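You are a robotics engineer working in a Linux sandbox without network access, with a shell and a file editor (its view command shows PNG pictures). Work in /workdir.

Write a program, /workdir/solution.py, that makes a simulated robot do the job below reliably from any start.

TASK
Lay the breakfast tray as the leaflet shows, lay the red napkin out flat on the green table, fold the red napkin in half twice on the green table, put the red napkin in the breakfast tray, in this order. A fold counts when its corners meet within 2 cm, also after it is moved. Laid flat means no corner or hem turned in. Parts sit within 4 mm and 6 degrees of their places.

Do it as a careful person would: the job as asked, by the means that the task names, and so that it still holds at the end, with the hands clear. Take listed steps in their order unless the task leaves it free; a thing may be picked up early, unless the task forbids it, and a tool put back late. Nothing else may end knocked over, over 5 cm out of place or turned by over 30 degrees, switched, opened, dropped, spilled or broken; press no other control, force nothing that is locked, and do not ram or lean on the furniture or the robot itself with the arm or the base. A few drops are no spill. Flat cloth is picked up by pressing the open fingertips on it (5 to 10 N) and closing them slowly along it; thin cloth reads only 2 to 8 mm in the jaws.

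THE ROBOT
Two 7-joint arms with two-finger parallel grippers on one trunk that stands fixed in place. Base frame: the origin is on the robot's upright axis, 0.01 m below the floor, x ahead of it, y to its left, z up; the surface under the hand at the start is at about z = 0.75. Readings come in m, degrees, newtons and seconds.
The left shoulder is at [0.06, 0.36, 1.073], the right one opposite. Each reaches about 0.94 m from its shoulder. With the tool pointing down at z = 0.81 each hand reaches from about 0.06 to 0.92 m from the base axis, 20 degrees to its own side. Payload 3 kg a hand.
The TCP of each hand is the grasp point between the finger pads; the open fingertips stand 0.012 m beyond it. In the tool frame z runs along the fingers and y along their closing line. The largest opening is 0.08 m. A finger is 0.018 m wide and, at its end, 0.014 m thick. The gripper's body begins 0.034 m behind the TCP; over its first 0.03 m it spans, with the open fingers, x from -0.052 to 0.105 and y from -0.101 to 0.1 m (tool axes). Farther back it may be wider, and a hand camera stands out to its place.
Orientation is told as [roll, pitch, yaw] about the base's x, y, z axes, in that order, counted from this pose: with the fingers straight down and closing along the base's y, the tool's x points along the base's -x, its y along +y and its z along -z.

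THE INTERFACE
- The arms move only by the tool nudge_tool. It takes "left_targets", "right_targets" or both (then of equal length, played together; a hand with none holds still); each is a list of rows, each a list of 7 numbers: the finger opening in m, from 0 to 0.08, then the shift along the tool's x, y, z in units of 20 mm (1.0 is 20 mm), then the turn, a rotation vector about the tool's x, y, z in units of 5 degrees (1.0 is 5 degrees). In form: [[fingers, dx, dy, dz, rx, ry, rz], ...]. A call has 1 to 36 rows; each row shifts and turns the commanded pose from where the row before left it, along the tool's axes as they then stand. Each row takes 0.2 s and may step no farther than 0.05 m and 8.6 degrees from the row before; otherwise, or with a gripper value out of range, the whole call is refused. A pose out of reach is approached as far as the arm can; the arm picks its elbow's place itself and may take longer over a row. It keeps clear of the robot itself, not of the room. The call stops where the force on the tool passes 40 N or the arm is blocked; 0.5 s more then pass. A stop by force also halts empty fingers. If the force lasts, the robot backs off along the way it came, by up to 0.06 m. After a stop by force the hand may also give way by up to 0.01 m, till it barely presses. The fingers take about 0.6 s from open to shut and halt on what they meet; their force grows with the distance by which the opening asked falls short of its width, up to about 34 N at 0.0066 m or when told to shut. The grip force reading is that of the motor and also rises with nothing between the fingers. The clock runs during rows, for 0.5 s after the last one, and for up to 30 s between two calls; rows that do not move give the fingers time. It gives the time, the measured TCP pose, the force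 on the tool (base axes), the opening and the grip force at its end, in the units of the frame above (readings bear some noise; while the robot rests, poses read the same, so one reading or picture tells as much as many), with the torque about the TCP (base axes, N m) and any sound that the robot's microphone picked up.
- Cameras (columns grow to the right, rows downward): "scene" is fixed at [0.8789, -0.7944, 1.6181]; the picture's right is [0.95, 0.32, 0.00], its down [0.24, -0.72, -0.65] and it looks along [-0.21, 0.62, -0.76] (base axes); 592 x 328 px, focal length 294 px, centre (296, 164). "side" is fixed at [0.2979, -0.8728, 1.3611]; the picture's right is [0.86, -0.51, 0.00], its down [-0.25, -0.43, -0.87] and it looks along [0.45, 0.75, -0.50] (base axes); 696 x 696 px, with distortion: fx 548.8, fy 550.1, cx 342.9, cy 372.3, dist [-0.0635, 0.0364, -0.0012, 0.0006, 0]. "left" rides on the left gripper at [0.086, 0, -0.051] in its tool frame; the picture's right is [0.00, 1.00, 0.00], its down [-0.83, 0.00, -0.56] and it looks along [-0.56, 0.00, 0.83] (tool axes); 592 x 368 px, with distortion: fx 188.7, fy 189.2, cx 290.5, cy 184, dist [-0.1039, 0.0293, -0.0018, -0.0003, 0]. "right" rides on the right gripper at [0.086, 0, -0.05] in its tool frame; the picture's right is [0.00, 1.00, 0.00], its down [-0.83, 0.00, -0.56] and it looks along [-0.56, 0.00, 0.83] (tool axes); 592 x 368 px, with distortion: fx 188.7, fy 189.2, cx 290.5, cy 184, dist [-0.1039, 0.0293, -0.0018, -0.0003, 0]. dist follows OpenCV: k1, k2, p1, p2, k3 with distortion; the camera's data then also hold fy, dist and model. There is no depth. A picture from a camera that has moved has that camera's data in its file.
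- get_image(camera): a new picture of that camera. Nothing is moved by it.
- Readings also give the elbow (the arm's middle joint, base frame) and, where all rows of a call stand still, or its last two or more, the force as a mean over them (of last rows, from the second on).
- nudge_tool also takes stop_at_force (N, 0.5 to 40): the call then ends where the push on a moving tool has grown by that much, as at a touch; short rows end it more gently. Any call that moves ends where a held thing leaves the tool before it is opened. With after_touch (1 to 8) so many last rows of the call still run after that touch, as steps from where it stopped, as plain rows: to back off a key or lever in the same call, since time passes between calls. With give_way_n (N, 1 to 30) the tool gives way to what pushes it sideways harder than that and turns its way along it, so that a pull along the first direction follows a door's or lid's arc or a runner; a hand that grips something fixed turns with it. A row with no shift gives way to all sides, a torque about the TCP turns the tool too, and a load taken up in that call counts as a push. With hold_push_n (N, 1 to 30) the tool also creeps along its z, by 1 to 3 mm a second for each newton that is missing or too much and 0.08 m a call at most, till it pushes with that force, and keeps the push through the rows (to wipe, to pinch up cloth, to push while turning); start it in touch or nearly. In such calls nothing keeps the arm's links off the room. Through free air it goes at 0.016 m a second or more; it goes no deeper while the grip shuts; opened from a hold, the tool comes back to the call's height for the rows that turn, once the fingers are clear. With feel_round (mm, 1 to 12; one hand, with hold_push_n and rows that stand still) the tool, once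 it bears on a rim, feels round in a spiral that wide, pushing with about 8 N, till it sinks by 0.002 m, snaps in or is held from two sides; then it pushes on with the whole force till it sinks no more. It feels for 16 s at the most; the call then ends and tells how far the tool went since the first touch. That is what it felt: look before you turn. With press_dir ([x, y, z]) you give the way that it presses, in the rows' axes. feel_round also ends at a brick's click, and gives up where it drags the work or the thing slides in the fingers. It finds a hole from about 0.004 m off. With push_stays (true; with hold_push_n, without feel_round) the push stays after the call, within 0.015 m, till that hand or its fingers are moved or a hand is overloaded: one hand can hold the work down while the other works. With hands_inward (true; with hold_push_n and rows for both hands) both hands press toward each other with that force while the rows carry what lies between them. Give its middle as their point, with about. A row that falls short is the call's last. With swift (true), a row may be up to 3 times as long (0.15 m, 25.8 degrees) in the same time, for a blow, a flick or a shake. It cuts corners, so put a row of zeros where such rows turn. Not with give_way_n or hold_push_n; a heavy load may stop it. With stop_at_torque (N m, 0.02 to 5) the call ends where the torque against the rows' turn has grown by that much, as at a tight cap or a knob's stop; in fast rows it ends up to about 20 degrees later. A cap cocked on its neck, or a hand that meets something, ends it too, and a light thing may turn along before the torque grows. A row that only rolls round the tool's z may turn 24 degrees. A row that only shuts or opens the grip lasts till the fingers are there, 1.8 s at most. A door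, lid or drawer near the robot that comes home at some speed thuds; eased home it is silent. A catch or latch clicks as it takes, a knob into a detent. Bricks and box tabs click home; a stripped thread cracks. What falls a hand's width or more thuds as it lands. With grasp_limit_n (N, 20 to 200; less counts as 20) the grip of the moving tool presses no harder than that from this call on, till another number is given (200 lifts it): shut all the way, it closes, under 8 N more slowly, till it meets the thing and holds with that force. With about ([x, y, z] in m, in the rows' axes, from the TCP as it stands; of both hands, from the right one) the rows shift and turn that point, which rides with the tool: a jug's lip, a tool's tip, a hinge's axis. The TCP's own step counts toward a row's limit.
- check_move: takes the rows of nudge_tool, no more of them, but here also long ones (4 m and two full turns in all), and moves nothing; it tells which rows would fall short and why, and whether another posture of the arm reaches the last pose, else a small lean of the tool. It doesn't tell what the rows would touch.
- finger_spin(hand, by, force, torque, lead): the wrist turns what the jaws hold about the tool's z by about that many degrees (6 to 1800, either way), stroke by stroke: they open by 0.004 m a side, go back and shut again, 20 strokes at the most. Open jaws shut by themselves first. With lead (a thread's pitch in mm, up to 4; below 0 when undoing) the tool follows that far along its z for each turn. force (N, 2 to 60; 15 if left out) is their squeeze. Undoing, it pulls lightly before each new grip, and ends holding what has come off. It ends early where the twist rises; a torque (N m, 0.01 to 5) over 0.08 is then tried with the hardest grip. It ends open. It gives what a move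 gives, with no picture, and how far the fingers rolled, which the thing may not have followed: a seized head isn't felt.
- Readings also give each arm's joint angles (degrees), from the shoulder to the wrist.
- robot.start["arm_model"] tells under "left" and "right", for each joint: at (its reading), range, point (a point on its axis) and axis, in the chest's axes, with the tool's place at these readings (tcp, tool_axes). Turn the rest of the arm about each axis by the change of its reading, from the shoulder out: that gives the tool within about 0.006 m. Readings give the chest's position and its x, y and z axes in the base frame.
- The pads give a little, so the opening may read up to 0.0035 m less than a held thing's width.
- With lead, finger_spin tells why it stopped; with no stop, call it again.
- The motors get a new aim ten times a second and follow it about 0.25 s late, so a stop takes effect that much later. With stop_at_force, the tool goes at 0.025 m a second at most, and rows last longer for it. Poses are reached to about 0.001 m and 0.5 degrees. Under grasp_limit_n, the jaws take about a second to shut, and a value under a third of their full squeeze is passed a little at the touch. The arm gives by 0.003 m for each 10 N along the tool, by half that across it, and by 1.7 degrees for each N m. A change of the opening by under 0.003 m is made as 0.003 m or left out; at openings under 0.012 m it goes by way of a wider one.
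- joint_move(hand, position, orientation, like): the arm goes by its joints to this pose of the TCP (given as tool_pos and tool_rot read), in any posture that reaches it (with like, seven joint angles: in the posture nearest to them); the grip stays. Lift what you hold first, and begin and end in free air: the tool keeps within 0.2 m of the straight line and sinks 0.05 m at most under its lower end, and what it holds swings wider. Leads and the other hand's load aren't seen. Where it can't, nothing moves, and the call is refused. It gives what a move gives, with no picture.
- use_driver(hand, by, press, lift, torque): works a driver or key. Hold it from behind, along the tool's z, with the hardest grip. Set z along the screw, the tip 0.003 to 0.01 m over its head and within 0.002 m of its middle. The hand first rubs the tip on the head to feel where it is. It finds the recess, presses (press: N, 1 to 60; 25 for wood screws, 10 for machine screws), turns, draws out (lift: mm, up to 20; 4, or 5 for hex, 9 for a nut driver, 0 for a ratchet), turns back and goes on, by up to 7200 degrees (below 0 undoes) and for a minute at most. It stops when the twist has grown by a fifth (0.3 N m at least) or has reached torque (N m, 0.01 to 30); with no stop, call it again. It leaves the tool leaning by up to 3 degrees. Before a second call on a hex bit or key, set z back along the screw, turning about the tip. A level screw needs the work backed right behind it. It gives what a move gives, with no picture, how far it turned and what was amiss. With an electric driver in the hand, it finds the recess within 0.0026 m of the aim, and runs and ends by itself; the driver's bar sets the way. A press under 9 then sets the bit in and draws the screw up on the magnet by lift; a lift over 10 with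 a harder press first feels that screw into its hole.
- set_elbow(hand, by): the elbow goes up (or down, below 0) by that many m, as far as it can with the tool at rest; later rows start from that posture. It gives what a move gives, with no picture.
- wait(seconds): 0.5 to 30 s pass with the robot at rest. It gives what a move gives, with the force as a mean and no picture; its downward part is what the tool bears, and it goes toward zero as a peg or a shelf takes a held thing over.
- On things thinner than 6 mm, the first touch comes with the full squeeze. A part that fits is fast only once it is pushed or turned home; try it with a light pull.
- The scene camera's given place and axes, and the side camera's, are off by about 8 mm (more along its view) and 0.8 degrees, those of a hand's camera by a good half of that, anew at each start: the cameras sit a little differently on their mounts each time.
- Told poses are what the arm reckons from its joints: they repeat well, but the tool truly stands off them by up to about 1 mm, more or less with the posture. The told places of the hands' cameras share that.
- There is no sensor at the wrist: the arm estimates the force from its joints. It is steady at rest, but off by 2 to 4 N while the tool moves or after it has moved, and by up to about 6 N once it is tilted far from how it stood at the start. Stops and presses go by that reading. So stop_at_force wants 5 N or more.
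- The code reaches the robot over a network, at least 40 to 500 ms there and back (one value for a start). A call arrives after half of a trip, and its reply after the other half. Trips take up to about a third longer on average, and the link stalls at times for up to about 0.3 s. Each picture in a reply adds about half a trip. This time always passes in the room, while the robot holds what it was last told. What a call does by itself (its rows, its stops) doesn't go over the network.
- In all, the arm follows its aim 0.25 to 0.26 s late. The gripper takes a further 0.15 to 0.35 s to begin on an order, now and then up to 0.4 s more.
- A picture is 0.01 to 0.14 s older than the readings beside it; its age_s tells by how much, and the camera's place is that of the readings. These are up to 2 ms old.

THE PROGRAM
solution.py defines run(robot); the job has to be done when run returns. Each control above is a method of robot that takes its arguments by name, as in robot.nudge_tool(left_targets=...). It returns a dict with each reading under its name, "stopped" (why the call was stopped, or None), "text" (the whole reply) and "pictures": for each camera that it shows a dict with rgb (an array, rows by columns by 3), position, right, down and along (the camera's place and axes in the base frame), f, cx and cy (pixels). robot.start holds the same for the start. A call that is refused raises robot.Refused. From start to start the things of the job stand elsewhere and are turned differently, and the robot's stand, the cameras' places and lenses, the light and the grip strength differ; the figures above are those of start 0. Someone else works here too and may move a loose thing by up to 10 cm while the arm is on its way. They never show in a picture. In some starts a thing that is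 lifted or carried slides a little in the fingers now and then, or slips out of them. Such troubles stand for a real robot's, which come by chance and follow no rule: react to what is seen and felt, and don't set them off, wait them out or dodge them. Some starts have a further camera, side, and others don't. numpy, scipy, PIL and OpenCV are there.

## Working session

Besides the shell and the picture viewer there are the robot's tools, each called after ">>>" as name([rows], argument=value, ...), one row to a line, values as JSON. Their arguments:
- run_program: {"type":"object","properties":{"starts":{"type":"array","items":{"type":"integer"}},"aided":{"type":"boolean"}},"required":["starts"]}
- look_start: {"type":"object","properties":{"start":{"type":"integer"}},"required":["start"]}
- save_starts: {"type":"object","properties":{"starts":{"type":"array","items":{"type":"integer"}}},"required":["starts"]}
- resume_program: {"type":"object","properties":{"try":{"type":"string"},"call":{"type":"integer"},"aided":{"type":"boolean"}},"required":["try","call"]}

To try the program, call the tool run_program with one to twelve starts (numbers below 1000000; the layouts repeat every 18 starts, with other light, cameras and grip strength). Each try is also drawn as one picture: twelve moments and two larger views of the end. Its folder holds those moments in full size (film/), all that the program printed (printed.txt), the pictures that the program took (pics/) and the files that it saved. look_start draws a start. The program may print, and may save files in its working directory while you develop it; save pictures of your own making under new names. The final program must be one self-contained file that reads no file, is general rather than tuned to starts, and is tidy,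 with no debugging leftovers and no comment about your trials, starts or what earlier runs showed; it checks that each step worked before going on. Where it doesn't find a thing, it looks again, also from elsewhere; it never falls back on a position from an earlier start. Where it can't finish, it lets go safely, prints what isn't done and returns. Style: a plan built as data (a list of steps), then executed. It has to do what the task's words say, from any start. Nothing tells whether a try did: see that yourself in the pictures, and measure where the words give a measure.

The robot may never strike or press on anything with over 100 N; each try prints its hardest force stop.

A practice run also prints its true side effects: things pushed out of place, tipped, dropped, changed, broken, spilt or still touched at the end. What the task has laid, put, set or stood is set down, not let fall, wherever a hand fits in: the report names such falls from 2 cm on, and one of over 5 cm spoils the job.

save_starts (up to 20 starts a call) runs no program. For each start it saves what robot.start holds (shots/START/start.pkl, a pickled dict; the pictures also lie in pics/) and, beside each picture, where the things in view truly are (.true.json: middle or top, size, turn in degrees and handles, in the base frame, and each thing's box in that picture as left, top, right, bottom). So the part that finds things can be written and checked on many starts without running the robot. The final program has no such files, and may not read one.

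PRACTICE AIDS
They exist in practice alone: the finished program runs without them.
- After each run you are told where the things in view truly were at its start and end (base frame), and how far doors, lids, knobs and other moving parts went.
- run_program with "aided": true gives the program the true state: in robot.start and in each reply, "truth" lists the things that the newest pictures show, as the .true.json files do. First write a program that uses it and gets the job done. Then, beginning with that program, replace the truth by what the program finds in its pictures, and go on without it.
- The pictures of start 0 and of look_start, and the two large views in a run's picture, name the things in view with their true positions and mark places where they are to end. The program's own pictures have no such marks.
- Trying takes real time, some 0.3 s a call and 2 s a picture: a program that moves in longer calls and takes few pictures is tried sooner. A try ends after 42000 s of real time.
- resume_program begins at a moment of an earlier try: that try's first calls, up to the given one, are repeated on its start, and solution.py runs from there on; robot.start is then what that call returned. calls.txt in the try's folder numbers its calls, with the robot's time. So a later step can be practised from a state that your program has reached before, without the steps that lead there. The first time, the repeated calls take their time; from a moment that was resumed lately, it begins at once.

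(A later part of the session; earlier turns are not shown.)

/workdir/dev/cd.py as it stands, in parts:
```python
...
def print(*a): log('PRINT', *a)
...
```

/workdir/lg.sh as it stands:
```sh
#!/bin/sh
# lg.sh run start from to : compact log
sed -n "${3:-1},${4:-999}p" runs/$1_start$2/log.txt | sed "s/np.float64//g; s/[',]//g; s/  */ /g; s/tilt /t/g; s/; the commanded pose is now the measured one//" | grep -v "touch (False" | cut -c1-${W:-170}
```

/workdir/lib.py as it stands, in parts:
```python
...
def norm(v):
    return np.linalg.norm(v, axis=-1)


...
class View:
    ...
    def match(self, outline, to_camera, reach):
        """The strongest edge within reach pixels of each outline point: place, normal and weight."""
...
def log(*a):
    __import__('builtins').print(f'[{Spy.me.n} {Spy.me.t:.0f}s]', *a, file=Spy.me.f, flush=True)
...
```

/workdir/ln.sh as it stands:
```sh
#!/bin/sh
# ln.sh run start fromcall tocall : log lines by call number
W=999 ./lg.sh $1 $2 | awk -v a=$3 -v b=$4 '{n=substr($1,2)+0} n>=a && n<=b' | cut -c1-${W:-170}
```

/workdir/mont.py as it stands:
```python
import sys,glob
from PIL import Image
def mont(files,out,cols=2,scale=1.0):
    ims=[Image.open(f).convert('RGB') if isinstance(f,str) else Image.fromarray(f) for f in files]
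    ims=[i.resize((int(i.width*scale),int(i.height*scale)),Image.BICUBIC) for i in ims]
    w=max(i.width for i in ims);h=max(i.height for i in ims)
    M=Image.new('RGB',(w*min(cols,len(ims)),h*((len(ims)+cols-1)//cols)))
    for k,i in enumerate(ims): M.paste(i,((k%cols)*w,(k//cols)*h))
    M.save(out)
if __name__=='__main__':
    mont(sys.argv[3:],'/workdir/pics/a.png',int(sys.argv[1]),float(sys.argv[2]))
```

```bash
cd /workdir && ls runs/063_start19/shot_* ; cat sh.py; python3 sh.py 3 1.3 063; ls runs/063_start19/pics | sed -n '150,200p' | tr '\n' ' '; cat dev/e9.py | head -120
```

```text
runs/063_start19/shot_0575.png
runs/063_start19/shot_0576.png
runs/063_start19/shot_0603.png
runs/063_start19/shot_0604.png
runs/063_start19/shot_0620.png
runs/063_start19/shot_0623.png
import sys,glob,numpy as np
from PIL import Image
from mont import mont
# sh.py cols scale RUN... : shots only
mont([np.array(Image.open(f)) for r in sys.argv[3:] for f in sorted(glob.glob(f'runs/{r}*/shot_*.png'))],'pics/a.png',int(sys.argv[1]),float(sys.argv[2]))
197_left.png 198_right.json 198_right.png 200_left.json 200_left.png 201_right.json 201_right.png 203_right.json 203_right.png 205_right.json 205_right.png 209_right.json 209_right.png 210_right.json 210_right.png 214_right.json 214_right.png 217_right.json 217_right.png 224_right.json 224_right.png 225_right.json 225_right.png 229_right.json 229_right.png 233_right.json 233_right.png 238_right.json 238_right.png 240_right.json 240_right.png 242_right.json 242_right.png 245_left.json 245_left.png 246_right.json 246_right.png 248_left.json 248_left.png 249_right.json 249_right.png 251_right.json 251_right.png 253_right.json 253_right.png 255_left.json 255_left.png 256_right.json 256_right.png 258_left.json 258_left.png import json
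def variant():
    q = json.load(open('/workdir/dev/queue.json')); json.dump(q[1:], open('/workdir/dev/queue.json', 'w')); log('VARIANT', q[0]); return q[0]
def inframe(f): return (placed(inverse(f), own()) * 1e3).round().astype(int).tolist()
def strip_frame(b, sheet):
    q = sheet.quadrangle(0)
    if q.sides[0] < q.sides[1]: q = sheet.quadrangle(-80)
    if q.sides[0] < q.sides[1]: q = sheet.quadrangle(80)
    c = q.corners
    return level_frame(at_height(c.mean(axis=0), b.top), bearing(c[0] + c[3] - c[1] - c[2])), q
def both(b, tag, S, cams=('side',)):
    for c in cams: shot(b, c)
    log(tag, inframe(S), gaps(b))
def turn_over(b, P):
    arms = b.arms
    sheet = look_at_napkin(b); S, q = strip_frame(b, sheet); yaw = bearing(S[:, 0]); log('F0', inframe(S), intab(b, S[:3, 3]), round(yaw))
    way = P.get('way', -1)   # direction of the fold along S.x
    g = P.get('gap', .05); c = placed(inverse(S), q.corners)
    ends = dict(left=c[0], right=c[3]) if way < 0 else dict(left=c[1], right=c[2])
    open_side = np.sign(placed(inverse(S), own())[:, 1].mean())
    pinches = {}
    for h in HANDS:
        inset = P.get('hi', .018) if SIDE[h] == open_side else P.get('ci', .011)
        p = pose(placed(S, [ends[h][0] + way * (g / 2 + P.get('m', .017)), ends[h][1] - SIDE[h] * inset, FINGERTIP]), yaw - 90 * SIDE[h])
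        pinches[h] = Pinch(p, g, P.get('still', 1) * np.sign(way * S[:3, 0] @ heading(p[5] + 90)))
    lift = Lift(b, pinches, yaw + (180 if way < 0 else 0))
    lift.get_ready(ELBOW_OUT); lift.approach()
    arms.jaws(dict.fromkeys(pinches, P.get('to', 0.0)), 12, 7, {h: p.still * p.gap / 2 for h, p in pinches.items()}, hold_push_n=P.get('push', 9), grasp_limit_n=P.get('lim', 21))
    both(b, 'F1', S)
    d0 = abs(placed(inverse(S), lift.place[:3])[0]); start = lift.place.copy()
    def at(x, z): return behind(start, -(d0 + x), z)
    r = d0 * P.get('r', .95)
    arc = [at(-r * np.cos(a), FINGERTIP + r * P.get('h', .85) * np.sin(a)) for a in np.radians([20, 45, 70, 90, 110, 135, 155])]
    lift.lead(*arc[:3], speed=.06); both(b, 'F2', S, ('side', 'left', 'right'))
    lift.lead(*arc[3:], at(d0 - P.get('al', .012), FINGERTIP + P.get('z', .009)), speed=.06); both(b, 'F3', S)
    arms.jaws(dict.fromkeys(pinches, P.get('op', .05)), 3); both(b, 'F4', S, ('left',))
    lift.lead(behind(lift.place, -P.get('sw', .11), lift.place[2]), speed=.04); both(b, 'F5', S)
    lift.withdraw(); log('F6', rel()); look_at_napkin(b)
def zoom(b, cam):
    im = np.array(b.robot.get_image(camera=cam)['pictures'][cam]['rgb'], np.float32)[150:320, 188:392]
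    im = 255 * np.clip(im / np.percentile(im, 99), 0, 1) ** .6
    cv2.imwrite(f'shot_{Spy.me.n:04d}.png', cv2.resize(im, (360, 300), interpolation=cv2.INTER_CUBIC).clip(0, 255).astype(np.uint8)[..., ::-1])
def middle_pinches(b, P):
    sheet = look_at_napkin(b); S, q = strip_frame(b, sheet); yaw = bearing(S[:, 0]); log('F0', inframe(S), intab(b, S[:3, 3]), round(yaw))
    c = placed(inverse(S), q.corners); open_side = np.sign(placed(inverse(S), own())[:, 1].mean())
    mids = dict(left=(c[0] + c[1]) / 2, right=(c[2] + c[3]) / 2)
    return S, {h: Pinch(pose(placed(S, [P.get('dx', 0), mids[h][1] - SIDE[h] * (P.get('hi', .018) if SIDE[h] == open_side else P.get('ci', .011)), FINGERTIP]), yaw - 90 * SIDE[h]), P.get('gap', .08), 0) for h in HANDS}
def stepwise(b, P):
    S, pinches = middle_pinches(b, P); lift = Lift(b, pinches, bearing(S[:, 0])); lift.get_ready(ELBOW_OUT); lift.approach()
    for k, g in enumerate([.08, .07, .06, .05, .04, .03, .02, .01, 0]):
        b.arms.jaws(dict.fromkeys(HANDS, g), 3, 7 if k == 0 else 1, dict(left=0, right=0), hold_push_n=P.get('push', 5), grasp_limit_n=21, push_stays=True)
        zoom(b, 'left'); log('F1', g, inframe(S), gaps(b), [round(b.arms.force(h)[2]) for h in HANDS], [round(1e3 * (b.arms.measured(h)[2] - b.top - FINGERTIP), 1) for h in HANDS])
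    zoom(b, 'right'); lift.lead(behind(lift.place, 0, .06)); zoom(b, 'left'); zoom(b, 'right'); log('F2', inframe(S))
def close_in_steps(b, pinches, V):
    a = b.arms; g0 = V.get('gap', .08); opts = dict(hold_push_n=V.get('push', 5), grasp_limit_n=V.get('lim', 21)); sl = dict.fromkeys(pinches, 0); to = V.get('to', 0.0)
    if V.get('rows'): return a.jaws(dict.fromkeys(pinches, to), V['rows'], 7, sl, **opts)
    for k, g in enumerate(V.get('steps', [.05, .03, .02, .01]) + [to]):
        if g < .025: opts['hold_push_n'] = V.get('push2', opts['hold_push_n'])
        a.jaws(dict.fromkeys(pinches, g), max(3, round((g0 - g) / .004)), 7 if k == 0 else 1, sl, push_stays=True, **opts); g0 = g
def zs(b): return [round(float(1e3 * (b.arms.measured(h)[2] - b.top - FINGERTIP)), 1) for h in HANDS], [round(b.arms.force(h)[2]) for h in HANDS]
def unpinch2(l):
    a = l.arms; l.touch_down(); a.jaws(dict.fromkeys(l.pinches, .012), 2); z1 = zs(l.bench)
    a.jaws({h: p.gap for h, p in l.pinches.items()}, 14, 8, {h: -s * g / 2 for h, (_, g, s) in l.pinches.items()}, hold_push_n=5); log('U', z1, zs(l.bench))
def pinch_trials(b, P):
    b.arms.move = lambda paths, speed=.24, **o: b.arms.follow(paths, speed, **o)
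    for V in P['list']:
        S, pinches = middle_pinches(b, V); lift = Lift(b, pinches, bearing(S[:, 0])); lift.get_ready(ELBOW_OUT); lift.approach()
        o0 = np.array(inframe(S)); order = P['order']; sgn = np.sign(o0[:, 0])
        def d(): b.robot.get_image(camera='scene'); o = np.array(inframe(S)) - o0; return 'in', (-o[:, 0] * sgn)[order].tolist(), 'y', o[order, 1].tolist()
        close_in_steps(b, pinches, V); log('T1', str(V).replace("'", ''), *d(), gaps(b))
        z = lift.place[2]; lift.lead(behind(lift.place, 0, .06), speed=.05); zoom(b, 'left'); log('T2', *d(), gaps(b))
        lift.lead(behind(lift.place, 0, z + .008), speed=.05); unpinch2(lift); lift.withdraw(); log('T3', *d())
def lays(b, P):
    g = globals(); g['SPLAY'] = P.get('splay', .02)
    if P.get('X'): g['NEAT_GRIP'] = Grip(P.get('gap', .048), {0: .08, 90: 0, 180: .08, 270: 0})
    _lg = Lift.let_go_of_hem; _un = Lift.unpinch
    def lg(l):
        if P.get('pics'): shot(b, 'right')
        (g[P['rel']](l, P) if 'rel' in P else _lg(l))
    def un(l):
        if P.get('pics'): shot(b, 'right')
        _un(l)
        if P.get('pics'): shot(b, 'right')
    Lift.let_go_of_hem = lg; Lift.unpinch = un
    s = look_at_napkin(b)
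    for k in range(P.get('n', 3)):
        try: shake_out(b, s)
        except Setback as e: log('T9', e); free_hands(b)
        s = look_at_napkin(b); q = s.quadrangle(0); log('T2', is_flat(b, s), (q.sides * 1e3).round(), round(q.stray * 1e3), nap(b)[1:], face())
def shape(b, tag):
    b.robot.get_image(camera='scene'); c = own(); log('T1', tag, (norm(np.roll(c, -1, 0) - c) * 1e3).round().astype(int).tolist(), round(1e3 * norm(c[0] - c[2])), round(1e3 * norm(c[1] - c[3])), [round(1e3 * (z - b.top)) for z in c[:, 2]], nap(b)[1:], [b.arms.force(h).round().tolist() for h in HANDS])
def press_pull(b, pts, by, push=5, gap=.03):
    pts = dict(zip(HANDS, sorted(pts, key=lambda p: -p[1]))); yaw = bearing(b.table[:, 0])
    l = Lift(b, {h: Pinch(b.reaching(h, at_height(p, b.top + FINGERTIP), yaw - 90 * SIDE[h]), gap, 0) for h, p in pts.items()}, 0)
    l.get_ready(ELBOW_OUT); l.approach(); a = b.arms
    a.jaws(dict.fromkeys(HANDS, gap), 6, slides=dict.fromkeys(HANDS, 0), hold_push_n=push)
    for k, d in enumerate(by):
        a.follow({h: [a.aim[h] + np.r_[d / 2 * unit(at_height(pts[h] - pts[other(h)], 0)), 0, 0, 0]] for h in HANDS}, .01, hold_push_n=push, push_stays=True); shape(b, f'pull{k}')
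    l.withdraw(); shape(b, 'up'); a.rest(10); shape(b, 'rest')
def stretches(b, P):
    look_at_napkin(b); shape(b, 'start')
    for i, j in P['pairs']:
        c = own(); m = c.mean(axis=0)
        press_pull(b, [m + (c[k] - m) * P.get('at', .7) for k in (i, j)], P.get('by', [.015, .015])); look_at_napkin(b)
def tent(b, P, way):
    a = b.arms; sheet = look_at_napkin(b); yaw = bearing(b.table[:, 0]); c = sheet.quadrangle(yaw).corners; A = P.get('apex', .074); gap = P.get('gap', .055)
    ends = dict(left=c[[0, 1]], right=c[[3, 2]]) if way == 0 else dict(left=c[[1, 0]], right=c[[2, 3]])
    pts = {h: e[0] + A * unit(e[1] - e[0]) for h, e in ends.items()}; ahead = bearing(pts['left'] - pts['right']) - 90
    l = Lift(b, {h: Pinch(pose(at_height(p + .018 * unit(pts[other(h)] - p), b.top + FINGERTIP), ahead - 90 * SIDE[h]), gap, 0) for h, p in pts.items()}, ahead + way)
    F = A - gap / 2; L = .372 - A - gap / 2 + FINGERTIP
    drape = Drape(L, .37, L + .06, F + FINGERTIP + .008, {}); end = np.r_[(b.home + .17 * heading(yaw + way))[:2], drape.height, yaw + way]
    l.get_ready(ELBOW_OUT); l.take(); l.lead(behind(l.place, .1, L + .025), speed=.2); l.lay(end, drape, .15)
    pic = (lambda: shot(b, 'right')) if P.get('pics') else (lambda: None)
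    pic(); l.lead(*[behind(end, F * np.sin(t) * P.get('back', 1), FINGERTIP + max(F * np.cos(t) - P.get('dip', .008), .006)) for t in np.radians([0, 20, 40, 60, 80])], speed=.05); pic()
    a.jaws(dict.fromkeys(HANDS, .03), 3); l.lead(behind(l.place, .035, .04), speed=.06); l.withdraw(); b.napkin = b.home; shape(b, 'laid')
    for n in range(4):
        s = look_at_napkin(b); c = s.quadrangle(end[3]).corners; k = min((0, 3), key=lambda k: norm(c[k] - c[k - 2])); log('T2', [round(1e3 * norm(c[k] - c[k - 2])) for k in (0, 3)]); cv2.imwrite(f'shot_{Spy.me.n:04d}.png', cv2.imread(f'top_{Spy.me.n:04d}.png')[10:310, 40:400])
        if norm(c[k] - c[k - 2]) > .517 or n == 3: break
        pull_diagonal(b, c[k], c[k - 2]); shape(b, 'pulled')
def pull_diagonal(b, fixed, loose):
```

View /workdir/pics/a.png

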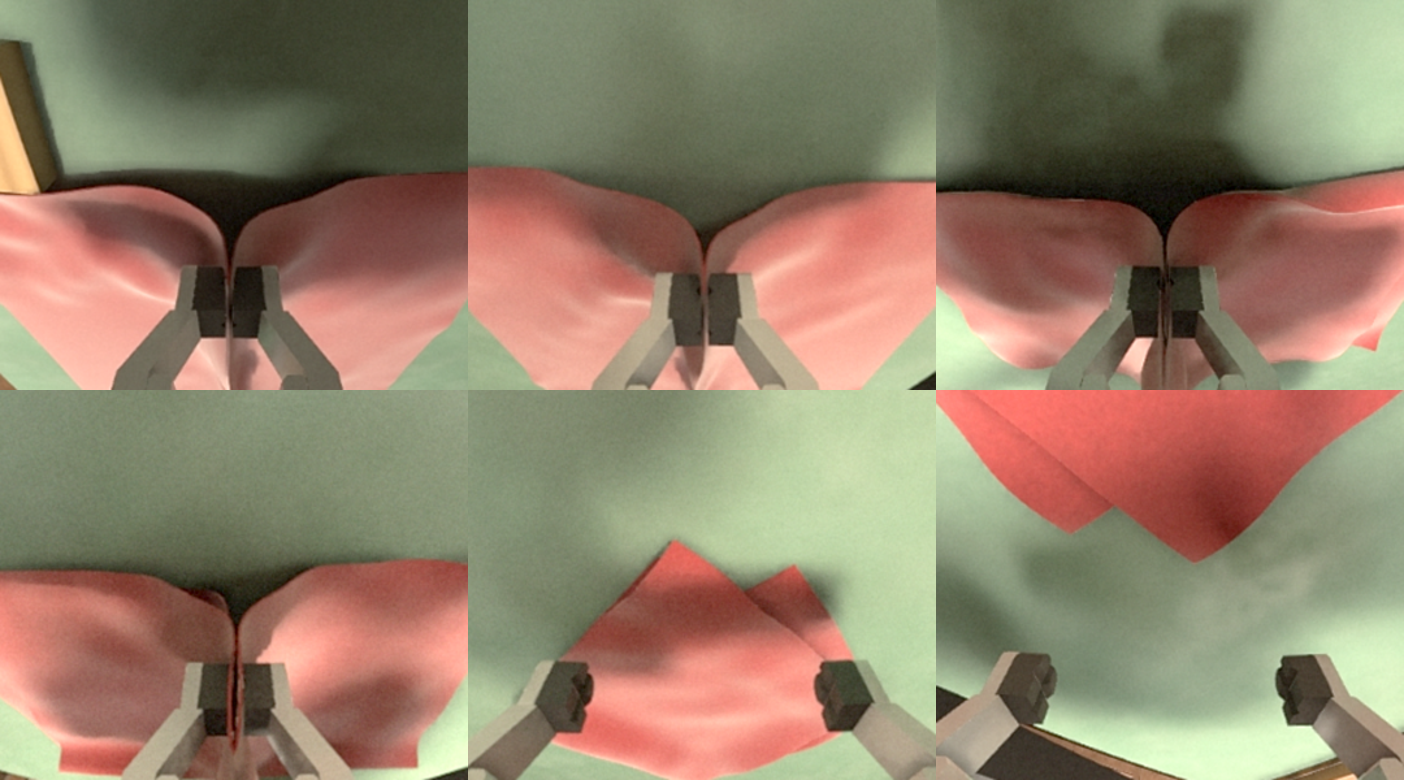

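```bash
cd /workdir && W=170 ./ln.sh 063 19 306 487 | grep -v '^\S* \S*   !' | head -50; echo; W=170 ./ln.sh 063 35 416 495 | head -40; echo;  W=220 ./ln.sh 063 19 796 856 | head -30
```

```text
[306 630s] sheet [302 367 314 366] 12 ([[-135 400 1] [-145 35 11] [112 15 2] [121 339 2]] 0.83 23)
[309 699s] HANG2 toe 192
[313 713s] PINCH l gap 0.048 1.9 [-125 357] yaw 5 lean 0 sw 0
[313 713s] PINCH r gap 0.048 2.1 [-123 71] yaw 11 lean 0 sw -12
[323 738s] lay ([-160 203] 192 run10 [1.9 2.1] [[18 -148 20] [-28 144 26] [-303 210 1] [-324 -153 15]])
[328 752s] let_go_of_hem [[51 -187 1] [57 192 1] [-300 177 1] [-276 -186 16]]
[332 758s] sheet [357 359 368 365] 12 ([[-207 383 3] [-201 24 11] [160 26 1] [137 389 16]] 0.95 16)
[341 778s] pull_taut (True 32 [359 504 357 364 516 364])
[344 781s] sheet [370 362 372 368] 13 ([[-219 369 1] [-215 10 11] [149 23 1] [137 387 15]] 0.96 15)
[352 796s] pull_taut (True 29 [359 521 356 366 499 363])
[355 799s] sheet [373 367 371 366] 13 ([[-236 380 1] [-219 22 11] [146 27 1] [120 388 15]] 0.96 15)
[362 813s] pull_taut (True 29 [362 511 360 366 517 366])
[365 816s] sheet [372 365 374 372] 13 ([[-240 370 1] [-232 8 11] [134 21 1] [120 387 15]] 0.98 15)
[368 826s] HANG2 taut 12
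[372 840s] PINCH l gap 0.048 2.2 [104 351] yaw 10 lean 0 sw 0
[372 840s] PINCH r gap 0.06 2.2 [99 66] yaw -20 lean 0 sw 6
[381 862s] lay ([16 149] 12 run10 [2.2 2.2] [[-341 166 1] [-255 -118 1] [2 -139 62] [8 140 25]])
[386 876s] let_go_of_hem [[-298 165 1] [-226 -125 1] [58 -193 8] [66 185 1]]
[390 883s] sheet [370 313 364 369] 38 ([[-301 314 1] [-230 24 1] [57 -45 1] [64 321 13]] 0.94 14)
[398 902s] pull_taut (True 58 [287 474 357 284 424 354])
[401 905s] sheet [363 305 354 356] 38 ([[-294 304 1] [-237 23 1] [42 -30 1] [62 323 13]] 0.89 16)
[404 914s] HANG2 slack 12
[408 927s] PINCH l gap 0.048 2.2 [-277 265] yaw 13 lean 0 sw 2
[408 927s] PINCH r gap 0.06 1.9 [-225 -17] yaw 79 lean 0 sw 13
[413 938s] stretch 0.256
[419 953s] lay ([79 176] 12 run60 [2.2 1.9] [[-19 138 12] [-55 -159 12] [-260 -185 1] [-259 175 1]])
[424 963s] let_go_of_hem [[15 180 2] [-15 -161 21] [-220 -165 1] [-202 196 1]]
[428 969s] sheet [294 368 290 358] 16 ([[73 356 2] [45 15 24] [-161 11 1] [-141 371 1]] 0.78 30)
[432 977s] HANG2 taut 192
[440 1002s] PINCH l gap 0.048 MISS [-121 335] yaw 11 lean 0 sw 2
[440 1002s] PINCH r gap 0.048 48.0 [-142 50] yaw 7 lean 0 sw 3
[440 1002s] PRINT lay the napkin out flat: the fingers did not catch the napkin
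[445 1009s] sheet [299 370 289 367] 15 ([[79 359 2] [50 10 21] [-166 19 1] [-137 393 1]] 0.79 21)
[447 1013s] HANG2 toe 192
[455 1033s] PINCH l gap 0.048 MISS [-125 348] yaw 7 lean 0 sw 2
[455 1033s] PINCH r gap 0.048 48.4 [-147 60] yaw 10 lean 0 sw 4
[455 1033s] PRINT lay the napkin out flat: the fingers did not catch the napkin
[460 1040s] sheet [300 365 284 369] 7 ([[75 364 2] [39 8 15] [-174 30 1] [-144 394 1]] 0.78 16)
[462 1046s] HANG2 taut 12
[466 1058s] PINCH l gap 0.048 1.9 [130 324] yaw 6 lean 0 sw 1
[466 1058s] PINCH r gap 0.06 2.1 [83 45] yaw -28 lean 0 sw 2
[475 1077s] lay ([16 149] 12 run10 [1.9 2.1] [[-54 132 34] [-21 -142 20] [-228 -194 1] [-236 143 10]])
[480 1091s] let_go_of_hem [[-13 174 2] [-5 -200 11] [-206 -200 1] [-203 157 1]]
[484 1097s] sheet [275 360 281 353] 11 ([[-18 317 2] [0 -43 10] [-210 -52 1] [-207 307 1]] 0.71 19)

[416 959s] sheet [293 361 254 334] 17 ([[-232 166 2] [6 191 9] [-18 -152 13] [-173 -184 1]] 0.69 27)
[418 964s] HANG2 toe 188
[422 978s] PINCH l gap 0.048 2.3 [-214 127] yaw 7 lean 0 sw 7
[422 978s] PINCH r gap 0.06 2.0 [-153 -138] yaw -15 lean 0 sw 4
[432 1003s] lay ([-295 23] 188 run10 [2.3 2.0] [[25 -130 13] [-285 -159 1] [-328 181 1] [-33 119 1]])
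[437 1018s] let_go_of_hem [[45 -177 1] [-267 -143 1] [-281 192 1] [66 176 0]]
[438 1020s] PRINT lay the napkin out flat: the napkin does not lie flat
[443 1027s] sheet [352 360 379 346] 17 ([[-337 192 15] [-8 166 1] [6 -169 1] [-343 -152 1]] 0.95 21)
[452 1047s] pull_taut (True 38 [344 530 358 351 468 361])
[455 1050s] sheet [366 355 375 363] 10 ([[-364 214 5] [-21 181 1] [3 -169 1] [-357 -144 -3]] 0.95 12)
[462 1066s] pull_taut (True 49 [345 499 352 347 474 331])
[465 1070s] sheet [358 361 332 359] 14 ([[-368 193 -6] [-23 179 1] [-25 -169 1] [-355 -158 -27]] 0.91 12)
[473 1089s] pull_taut (True 37 [331 515 360 353 456 331])
[476 1093s] sheet [333 368 338 365] 10 ([[-371 213 -31] [-43 186 1] [-25 -167 1] [-355 -146 -28]] 0.9 11)
[482 1124s] PINCH l gap 0.048 2.0 [-57 160] yaw 8 lean 0 sw -5
[488 1142s] lay ([81 284] 60 run10 [2.0 79.8] [[-284 51 23] [-6 -33 15] [-175 28 1] [-399 -42 1]])
[491 1151s] push_over [[-284 51 23] [-3 -35 13] [-175 28 1] [-399 -42 1]]
[494 1155s] sheet [116 411 163 397] 51 ([[-135 93 23] [107 260 13] [-50 164 1] [-134 -55 1]] 0.42 45)

[796 1776s] sheet [233 255 86 455] 35 ([[13 371 1] [-32 190 7] [62 -23 1] [-73 303 1]] 0.32 36)
[798 1781s] HANG2 slack 12
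[802 1793s] PINCH l gap 0.048 2.2 [-55 253] yaw 10 lean 0 sw 2
[802 1793s] PINCH r gap 0.06 1.6 [42 60] yaw 179 lean 0 sw 4
[803 1797s] ! nudge_tool [left hand out of reach approached as far as the arm can: row 9 (row 9: the arm would meet the other arm; short by 0.021 m and 0.0 degrees)]
[803 1797s] PRINT lay the napkin out flat: the arm fell short
[812 1820s] sheet [222 104 294 135] 28 ([[5 305 17] [143 98 1] [132 73 1] [-14 292 1]] 0.22 61)
[815 1826s] HANG2 slack 12
[819 1838s] PINCH l gap 0.06 4.3 [1 263] yaw -42 lean 0 sw 7
[819 1838s] PINCH r gap 0.06 3.9 [117 113] yaw 112 lean 0 sw 2
[824 1850s] stretch 0.204
[830 1864s] lay ([106 176] 12 run110 [4.3 3.7] [[-20 141 1] [-35 -115 15] [-42 -129 34] [-6 139 21]])
[835 1875s] let_go_of_hem [[-31 149 11] [68 -162 1] [14 -155 10] [-8 139 1]]
[839 1880s] sheet [ 71 272 148 320] 21 ([[49 319 2] [155 15 2] [99 21 4] [82 316 1]] 0.24 64)
[842 1882s] sheet [ 62 257 147 329] 26 ([[49 319 2] [155 15 2] [99 21 4] [82 316 1]] 0.24 64)
[844 1889s] HANG2 slack 12
[848 1900s] PINCH l gap 0.06 3.7 [82 274] yaw -56 lean 0 sw 7
[848 1900s] PINCH r gap 0.06 3.7 [144 67] yaw -32 lean -9 sw -1
[849 1902s] ! nudge_tool [left hand out of reach approached as far as the arm can: row 2 (row 2: the arm would meet the other arm; short by 0.022 m and 0.0 degrees)]
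[849 1902s] PRINT lay the napkin out flat: the arm fell short
[856 1919s] sheet [285 101 333 72] 16 ([[12 300 1] [206 53 6] [167 52 1] [15 282 2]] 0.21 66)
[856 1919s] END real 6290
```

```bash
cd /workdir && cat src/30_view.py; sed -n 1,95p src/40_world.py
```

```text
# ---------------------------------------------------------------- pictures

class Mount:
    """Where a hand's camera is said to sit in the tool's frame, and how far off that it is."""

    def __init__(self, told):
        self.told, self.error = told, np.zeros(6)


def camera_frame(picture):
    axes = np.array([picture["right"], picture["down"], picture["along"]], float).T
    return frame(Rotation.from_matrix(axes).as_matrix(), picture["position"])


def sample(image, pixels):
    """The image's values at these (column, row) places, interpolated."""
    flat = np.clip(pixels, -9, 9999).astype(np.float32).reshape(-1, 2)
    grid = np.resize(flat, (len(flat) // 512 + 1, 512, 2))
    values = cv2.remap(image, grid, None, cv2.INTER_LINEAR, borderMode=cv2.BORDER_REPLICATE)
    return values.reshape(-1, *image.shape[2:])[:len(flat)].reshape(pixels.shape[:-1] + image.shape[2:])


class View:
    """One picture with its camera, its edges and its colours."""

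    def __init__(self, picture, mount=None, gap=OPEN):
        self.rgb = np.asarray(picture["rgb"], np.float32)
        self.told, self.mount, self.gap = camera_frame(picture), mount, gap
        self.focal = np.array([picture["f"], picture.get("fy", picture["f"])], float)
        self.centre = np.array([picture["cx"], picture["cy"]], float) - 0.5
        self.dist = np.array(picture.get("dist", np.zeros(5)), float)
        self.find_edges()
        self.find_colours()
        self.settle()

    def find_edges(self):
        r, g, b = cv2.split(np.log(cv2.GaussianBlur(self.rgb, (0, 0), 0.8) + 15))
        tones = cv2.merge([(r + g + b) / 3, 2 * (r - g), 2 * (b - g)])
        self.slopes = [cv2.Sobel(tones, cv2.CV_32F, dx, 1 - dx, scale=0.125) for dx in (1, 0)]

    def find_colours(self):
        """A mask for each colour. Tints are counted from the table's green, which takes out the cast."""
        r, g, b = cv2.split(np.log(cv2.GaussianBlur(self.rgb, (0, 0), 0.7) + 4))
        table = (g - r > 0.1) & (g - b > 0.15)
        usual = [np.median(c[table]) for c in (r - g, b - g)] if table.sum() > 500 else [-0.24, -0.3]
        red, blue = r - g - np.float32(usual[0]), b - g - np.float32(usual[1])
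        green = (red < 0.2) & (abs(blue) < 0.19) & (red + blue < 0.28)
        levels = np.clip(100 + 500 * red * green, 0, 255).astype(np.uint8)
        redder = red - (cv2.medianBlur(levels, 61) - 100.0) / 500 > 0.09
        cloth = (red > 0.5) & (blue > 0.14 - 0.6 * np.maximum(red - 0.8, 0))
        masks = {"green": green, "red": cloth,
                 "foreign": (redder | ~green) & ~cloth,
                 "blue": (blue > 0.15) & (red < blue - 0.05),
                 "gold": (red > 0.2) & (blue < -0.4),
                 "wood": (red > 0.45) & (blue < 0.14) & ~cloth,
                 "white": redder & (red < 0.6) & (blue > -0.15) & (blue < red + 0.05) | (g > np.log(250))}
        self.masks = {name: mask.astype(np.float32) for name, mask in masks.items()}

    def settle(self):
        """Take up the mount's present error: place the camera and mask the hand in its picture."""
        self.frame = self.told
        self.clear = np.zeros(self.rgb.shape[:2], np.float32)
        self.clear[3:-3, 3:-3] = 1
        if self.mount:
            self.frame = self.told @ shifted(np.eye(4), self.mount.error)
            self.tool = self.told @ inverse(self.mount.told)
            half = self.gap / 2
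            pad = box((-0.0095, 0.0095), (half, half + 0.014), (-0.007, FINGERTIP))
            shank = np.vstack([box((-0.01, 0.01), (half + 0.008, half + 0.016), (-0.007, -0.005)),
                               box((-0.011, 0.011), (half + 0.004, half + 0.028), (-0.04, -0.028))])
            shapes = [points * [1, side, 1] for points in (pad, shank) for side in (1, -1)]
            shapes += [box((-0.014, 0.014), (y, y + 0.02), (-0.06, -0.034)) for y in np.arange(-0.11, 0.1, 0.02)]
            for points in shapes:
                self.ignore(placed(self.tool, points))
        self.eye = self.frame[:3, 3]

    def ignore(self, points):
        """Mask what lies behind the convex thing that these points span."""
        hull = cv2.convexHull(np.round(self.project(points)).astype(np.int32))
        cv2.fillConvexPoly(self.clear, hull, 0)
        cv2.polylines(self.clear, [hull], True, 0, 4)

    def pixels(self, points):
        """Where points given in the camera's own frame show."""
        depth = np.maximum(points[..., 2], 1e-3)
        x, y = points[..., 0] / depth, points[..., 1] / depth
        k1, k2, p1, p2, k3 = self.dist
        r = np.minimum(x * x + y * y, 9.0)
        scale = 1 + r * (k1 + r * (k2 + r * k3))
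        return np.stack([x * scale + 2 * p1 * x * y + p2 * (r + 2 * x * x),
                         y * scale + 2 * p2 * x * y + p1 * (r + 2 * y * y)], -1) * self.focal + self.centre

    def project(self, points):
        return self.pixels(placed(inverse(self.frame), points))

    def shows(self, pixels):
        return sample(self.clear, pixels) > 0.99

    def colours(self, points):
        """For each colour, which of the points show in it; under "seen", which show at all."""
        pixels = self.project(points)
        seen = self.shows(pixels)
        return {"seen": seen, **{name: seen & (sample(mask, pixels) > 0.5) for name, mask in self.masks.items()}}

    def trace(self, points, tangents):
        """Pixels and outward normals of an outline given in the camera's frame."""
        pixels = self.pixels(points)
        along = unit(self.pixels(points + 0.0005 * tangents) - pixels)
        return pixels, np.stack([-along[..., 1], along[..., 0]], -1)

    def support(self, shape, where, shifts=np.zeros((1, 3))):
        """How much of the shape's outline lies on edges, and how much of it shows, for each shift."""
        outline = shape(placed(inverse(where), self.eye))
        to_camera = inverse(self.frame)
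        points = placed(to_camera, placed(where, outline.points) + shifts[:, None])
        pixels, out = self.trace(points, outline.tangents @ (to_camera @ where)[:3, :3].T)
        gx, gy = (sample(slope, pixels) for slope in self.slopes)
        across = norm(gx * out[..., :1] + gy * out[..., 1:])
        along = norm(gx * out[..., 1:] - gy * out[..., :1])
        shown = self.shows(pixels) & (sample(self.masks["red"], pixels - 2.5 * out) < 0.5)
        strength = np.maximum(across - 2 * along, 0) / (across + 0.04)
        return (strength * shown).mean(axis=1), shown.mean(axis=1)

    def match(self, outline, to_camera, reach):
        """The strongest edge within reach pixels of each outline point: place, normal and weight."""
        pixels, out = self.trace(placed(to_camera, outline.points), outline.tangents @ to_camera[:3, :3].T)
        steps = np.arange(-reach - 3, reach + 3.01, 0.5)
        line = pixels[:, None] + out[:, None] * steps[:, None]
        sideways = out[:, None, ::-1] * [1, -1]
        profile = np.mean([sample(self.rgb, line + k * sideways) for k in (-1.5, -0.5, 0.5, 1.5)], axis=0)
        slope, relative = (2 * ndimage.gaussian_filter1d(p, 1.5, axis=1, order=1)[:, 5:-5]
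                           for p in (profile, 80 * np.log(profile + 25)))
        strength = np.where(outline.cues.any(axis=1)[:, None], np.sum(slope * outline.cues[:, None], -1),
                            norm(relative))
        rows, k = np.arange(len(pixels)), strength[:, 1:-1].argmax(axis=1) + 1
        before, peak, after = (strength[rows, k + i] for i in (-1, 0, 1))
        found = (peak > np.maximum(before, after)) & (peak > 1.5)
        offset = steps[5:-5][k] + found * 0.25 * (before - after) / np.minimum(before - 2 * peak + after, -1e-6)
        return pixels + out * offset[:, None], out, found * np.minimum(peak / 6, 1)


def support(views, shape, where, shifts=np.zeros((1, 3))):
    """The share of the shape's outline that lies on edges in these views, for each shift."""
    on_edges, shown = np.sum([view.support(shape, where, shifts) for view in views], axis=0)
    return on_edges / np.maximum(shown, 0.6)


def fit(terms, spread, reaches):
    """The numbers, each about its spread from zero, that bring outlines onto the pictures' edges.

    A term is (view, shape, to_camera), where to_camera(numbers) is the shape's frame in the camera's.
    """
    spread = np.asarray(spread, float)
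    numbers = np.zeros(len(spread))
    for reach in reaches:
        matches = []
        for view, shape, to_camera in terms:
            where = to_camera(numbers * spread)
            outline = shape(inverse(where)[:3, 3])
            edges, out, weight = view.match(outline, where, reach)
            use = (weight > 0) & (view.shows(edges) | (shape is pad_outline))
            matches.append((view, to_camera, outline.points[use], edges[use], out[use] * weight[use, None]))
        soft = max(reach / 6, 0.5)

        def misses(x):
            miss = np.concatenate([np.sum((view.pixels(placed(to_camera(x * spread), points)) - edges) * out, 1)
                                   for view, to_camera, points, edges, out in matches])
            return np.r_[np.sign(miss) * soft * np.sqrt(np.log1p((miss / soft) ** 2)), x]

        numbers = least_squares(misses, numbers, ftol=1e-4, xtol=1e-4, max_nfev=15).x
    return numbers * spread


def refined(views, shape, where, spread, reaches=(3, 2)):
    """The frame near where in which the shape fits the views best."""
    terms = [(view, shape, lambda x, back=inverse(view.frame): back @ shifted(where, x)) for view in views]
    return shifted(where, fit(terms, spread, reaches))


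# ---------------------------------------------------------------- finding things

class Chart:
    """A level grid of cells with, for each colour, the number of views that show it there."""

    def __init__(self, views, where, half, cell):
        self.frame, self.half, self.cell = where, np.asarray(half, float), cell
        cells = np.indices(np.round(2 * self.half / cell).astype(int) + 1)
        self.points = self.point(np.moveaxis(cells, 0, -1))
        colours = [view.colours(self.points) for view in views]
        self.count = {name: np.sum([c[name] for c in colours], axis=0) for name in colours[0]}
        self.bare = self.count["green"] > 0
        self.covered = ~self.bare & (self.count["seen"] > 0)
        nearest = np.argmin([np.where(c["seen"], norm(self.points - view.eye), np.inf)
                             for c, view in zip(colours, views)], axis=0)
        self.closest = {name: np.choose(nearest, [c[name] for c in colours]) for name in colours[0]}
        self.rgb = np.choose(nearest[..., None], [sample(view.rgb, view.project(self.points)) for view in views])
        self.cloth = self.covered & (2 * self.count["red"] > self.count["seen"])

    def point(self, cells):
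        flat = np.asarray(cells, float) * self.cell - self.half
        return placed(self.frame, np.concatenate([flat, np.zeros_like(flat[..., :1])], -1))

    def cells(self, points):
        return (placed(inverse(self.frame), points)[..., :2] + self.half) / self.cell

    def read(self, layer, points, outside=0):
        cells = np.round(self.cells(points)).astype(int)
        inside = np.clip(cells, 0, np.array(layer.shape) - 1)
        return np.where((inside == cells).all(-1), layer[inside[..., 0], inside[..., 1]], outside)

    def distance_to(self, mask):
        return ndimage.distance_transform_edt(~mask) * self.cell if mask.any() else np.ones(mask.shape)

    def depth_in(self, mask):
        """How far each cell lies inside the mask; below zero, outside."""
        return self.distance_to(~mask) - self.distance_to(mask)

    def opened(self, mask, radius):
        """The mask without whatever is narrower than twice the radius."""
        return mask & (self.distance_to(self.distance_to(~mask) > radius) <= radius + self.cell)

    def rectangle(self, mask):
        """The smallest rectangle round the mask: its frame, x along the short side, and half sizes."""
        corners = self.point(cv2.boxPoints(cv2.minAreaRect(np.argwhere(mask).astype(np.float32))))
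        short, long = sorted(np.diff(corners[:3], axis=0), key=norm)
        return level_frame(corners.mean(axis=0), wrapped(bearing(short), 0, 180)), norm([short, long]) / 2


def patches(mask):
    """The connected patches of a mask, the largest first."""
    labels, _ = ndimage.label(mask)
    sizes = np.bincount(labels.ravel())[1:]
    return [labels == k + 1 for k in np.argsort(-sizes)[:24]]


def square_of_shifts(reach, step):
    ticks = np.arange(-reach, reach + step / 2, step)
    return np.array(list(product(ticks, ticks, [0.0])))


def best_shift(views, shape, where, shifts):
    scores = support(views, shape, where, shifts)
    return scores.max(), shifted(where, np.r_[shifts[scores.argmax()], 0, 0, 0])


MOUNT_SPREAD = [0.006] * 3 + [0.5] * 3


def pad_term(view, error):
    return view, pad_outline, lambda x: inverse(view.mount.told @ shifted(np.eye(4), error(x)))


def calibrate_on_pads(views):
    """Find how far a hand's camera sits off its told place from where it shows the open fingers."""
    mount, outline = views[0].mount, pad_outline(None)
    errors = box(*[(-0.016, 0.016)] * 3, 0.0013)
    back = inverse(mount.told)
    pixels, out = views[0].trace(placed(back, outline.points) - errors[:, None], outline.tangents @ back[:3, :3].T)
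    light = np.log(np.max([view.rgb.mean(axis=2) for view in views], axis=0) + 10)
    contrast = np.minimum(sample(light, pixels + 2.5 * out) - sample(light, pixels - 2.5 * out), 0.5)
    rough = np.r_[errors[contrast.mean(axis=1).argmax()], 0, 0, 0]
    mount.error = rough + fit([pad_term(view, lambda x: rough + x) for view in views], MOUNT_SPREAD, (4, 2))
    for view in views:
        view.settle()


def calibrate_on_tray(views, tray):
    """Refine both cameras' mounts and the tray's frame together; gives the latter."""
    mounts = list({id(view.mount): view.mount for view in views}.values())
    terms = []
    for view in views:
        def error(x, mount=view.mount):
            return mount.error + x[6:].reshape(-1, 6)[mounts.index(mount)]
```

```bash
cd /workdir && cat > t16.py <<'E'
"""outcome of lifts by what was gripped"""
import re,glob,sys,numpy as np,collections
R=[]
for f in sorted(sum((glob.glob(f'runs/{a}_start*/log.txt') for a in sys.argv[1:]),[])):
    cur=None; P=[]; span=None; laid=False
    for l in open(f):
        m=re.match(r'\[(\d+) (\d+)s\] (.*)',l)
        if not m: continue
        n,t,x=m.groups()
        if x.startswith('sheet') and '([[' in x:
            o,op,top=eval(x[x.index('([['):])
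            if laid and P and cur and not fold:
                c=np.array(cur[0])[:,:2]; d=[np.linalg.norm(c-p[0],axis=1) for p in P]
                near=[set(np.flatnonzero(k<62)) for k in d]
                if len(P)==1: cls='one-'+('true' if near[0] else 'no')
                elif near[0] and near[1]: cls='adj' if all((a-b)%2 for a in near[0] for b in near[1]) else 'diag' if all((a-b)%2==0 for a in near[0] for b in near[1]) else 'mixed'
                else: cls='1true' if near[0] or near[1] else '0true'
                if cls=='adj' and max(map(len,near))>1: cls='adj+'
                R.append((cls,max(p[1] for p in P)>2.55,cur[1],op,span,f[5:-8],n))
            cur=(o,op); P=[]; laid=False; span=None
        elif x.startswith('PINCH'):
            w=re.match(r'PINCH \w gap (\S+) (\S+) (\[.*?\])',x)
            if w[2]!='MISS': P.append((np.array(eval(w[3])),float(w[2])))
        elif x.startswith('stretch'): span=float(x.split()[1])
        elif x.startswith('lay '): laid=True
        elif x.startswith('FOLD '): fold=True
        if x.startswith(('FOLDED','locate')): fold=False
G=collections.defaultdict(list)
for r in R: G[r[0],'thick' if r[1] else 'thin','open' if r[2]>.75 else 'heap'].append(r)
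for k in sorted(G): g=G[k]; print(*k,len(g),'|',' '.join(f'{round(r[2]*100)}>{round(r[3]*100)}' for r in g[:26]))
E
python3 t16.py 051 063; W=250 ./ln.sh 063 19 432 456 | grep '!'
```

```text
0true thick heap 1 | 43>48
0true thin heap 4 | 48>46 51>49 49>43 50>46
1true thick heap 20 | 31>54 27>28 30>66 45>61 18>32 55>63 47>45 46>47 47>44 44>59 29>43 28>46 29>31 25>34 31>50 27>33 33>47 26>49 30>37 37>33
1true thin heap 13 | 34>70 66>83 27>44 36>48 31>57 57>42 45>53 54>65 28>49 50>58 42>61 40>66 37>59
1true thin open 4 | 84>81 90>80 86>89 78>71
adj thick heap 17 | 39>93 51>71 29>37 41>67 24>47 37>55 42>47 46>46 47>46 46>47 53>84 38>52 70>63 63>85 36>44 59>69 42>39
adj thick open 23 | 77>75 80>91 82>78 89>81 81>83 83>80 85>86 77>81 96>87 92>95 79>83 77>88 87>87 82>87 87>76 78>84 80>81 82>83 86>87 87>85 85>88 88>81 81>85
adj thin heap 21 | 71>88 75>89 38>43 68>77 66>92 48>96 61>96 54>85 67>87 47>96 63>93 49>86 52>91 46>51 41>77 75>83 50>88 58>96 61>83 71>95 69>95
adj thin open 82 | 93>99 88>89 89>77 89>83 83>80 91>82 82>98 83>88 88>93 93>93 93>93 93>93 93>92 92>92 92>87 87>89 89>88 88>92 92>93 93>94 94>93 93>92 92>94 94>90 90>90 90>82
adj+ thin heap 1 | 43>68
diag thick heap 9 | 21>33 37>39 45>46 31>41 59>32 32>36 44>48 48>37 29>34
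diag thin heap 1 | 50>66
mixed thick heap 19 | 28>29 25>43 51>48 46>43 25>37 29>38 38>54 50>44 51>43 43>43 51>50 31>50 22>24 23>41 39>22 28>29 34>31 31>25 25>30
mixed thin heap 12 | 44>91 32>54 48>41 51>98 44>46 51>93 49>97 43>49 30>50 46>93 34>59 36>69
one-no thick heap 2 | 20>28 25>17
one-no thin heap 3 | 34>37 24>29 46>29
one-true thick heap 17 | 27>50 15>36 27>18 26>24 18>20 29>38 25>30 17>25 26>36 26>23 19>21 26>34 24>24 26>26 29>32 22>31 31>24
one-true thin heap 10 | 26>38 28>25 30>45 29>45 26>31 27>42 21>29 25>40 16>30 24>28
one-true thin open 1 | 90>42
```

```bash
cd /workdir && python3 - <<'E'
import re,glob,collections,numpy as np
for run in ('034','042','051','063'):
    G=collections.defaultdict(list)
    for f in glob.glob(f'runs/{run}_start*/log.txt'):
        op=0
        for l in open(f):
            m=re.search(r'\]\], (\d\.\d+), \d+\)',l)
            if m: op=float(m[1])
            m=re.search(r'PINCH \w gap (\S+) (\S+)',l)
            if m: G[float(m[1]),op>.72].append(0 if m[2]=='MISS' else float(m[2]))
    for k in sorted(G):
        if len(G[k])>5: print(run,k,len(G[k]),np.histogram(G[k],[0,.5,1.65,2.55,3.2,4.2,6,20,99])[0])
E
grep -n -A6 '^\[432 ' runs/063_start19/log.txt | cut -c1-250; sed -n '433,441p' runs/063_start19/calls.txt | cut -c1-250
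```

```text
034 (0.04, False) 35 [13  0 18  0  2  0  0  2]
034 (0.04, True) 60 [18  7 31  0  1  0  0  3]
034 (0.07, False) 20 [0 0 5 4 5 3 2 1]
034 (0.07, True) 17 [1 0 8 1 1 2 1 3]
034 (0.08, False) 35 [ 2  2  9  4  2  1  2 13]
034 (0.08, True) 27 [ 0  4 13  0  1  1  1  7]
042 (0.042, False) 71 [17  3 42  4  0  0  1  4]
042 (0.042, True) 133 [ 9 20 94  0  2  0  0  8]
042 (0.05, True) 14 [ 0  0 14  0  0  0  0  0]
042 (0.06, False) 81 [ 0  2 29  9 15 10  5 11]
042 (0.06, True) 19 [ 2  0 10  2  2  1  1  1]
051 (0.048, False) 114 [ 3  3 90  7  5  0  4  2]
051 (0.048, True) 197 [ 15   2 154   2   1   1   9  13]
051 (0.055, True) 30 [ 0  0 30  0  0  0  0  0]
051 (0.06, False) 93 [ 4  0 36 22 14  7  6  4]
051 (0.06, True) 73 [14  2 34  8  5  3  4  3]
051 (0.08, False) 16 [0 0 2 3 3 1 7 0]
063 (0.048, False) 31 [ 0  0 27  3  1  0  0  0]
063 (0.048, True) 12 [3 0 6 0 0 0 0 3]
063 (0.06, False) 63 [ 1  1 20  6 21  8  5  1]
107:[432 977s] HANG2 taut 192
108-[440 1002s] PINCH l gap 0.048 MISS [-121, 335] yaw 11 lean 0 sw 2
109-[440 1002s] PINCH r gap 0.048 48.0 [-142, 50] yaw 7 lean 0 sw 3
110-[440 1002s] PRINT lay the napkin out flat: the fingers did not catch the napkin
111-[445 1009s] sheet [299 370 289 367] 15 ([[79, 359, 2], [50, 10, 21], [-166, 19, 1], [-137, 393, 1]], 0.79, 21)
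112-[447 1013s] HANG2 toe 192
113-[455 1033s] PINCH l gap 0.048 MISS [-125, 348] yaw 7 lean 0 sw 2
433 981.5 s nudge_tool
434 983.7 s nudge_tool
435 989.1 s nudge_tool
436 990.1 s nudge_tool
437 990.9 s nudge_tool
438 997.0 s nudge_tool
439 1000.6 s nudge_tool
440 1002.0 s nudge_tool
441 1003.6 s wait
```

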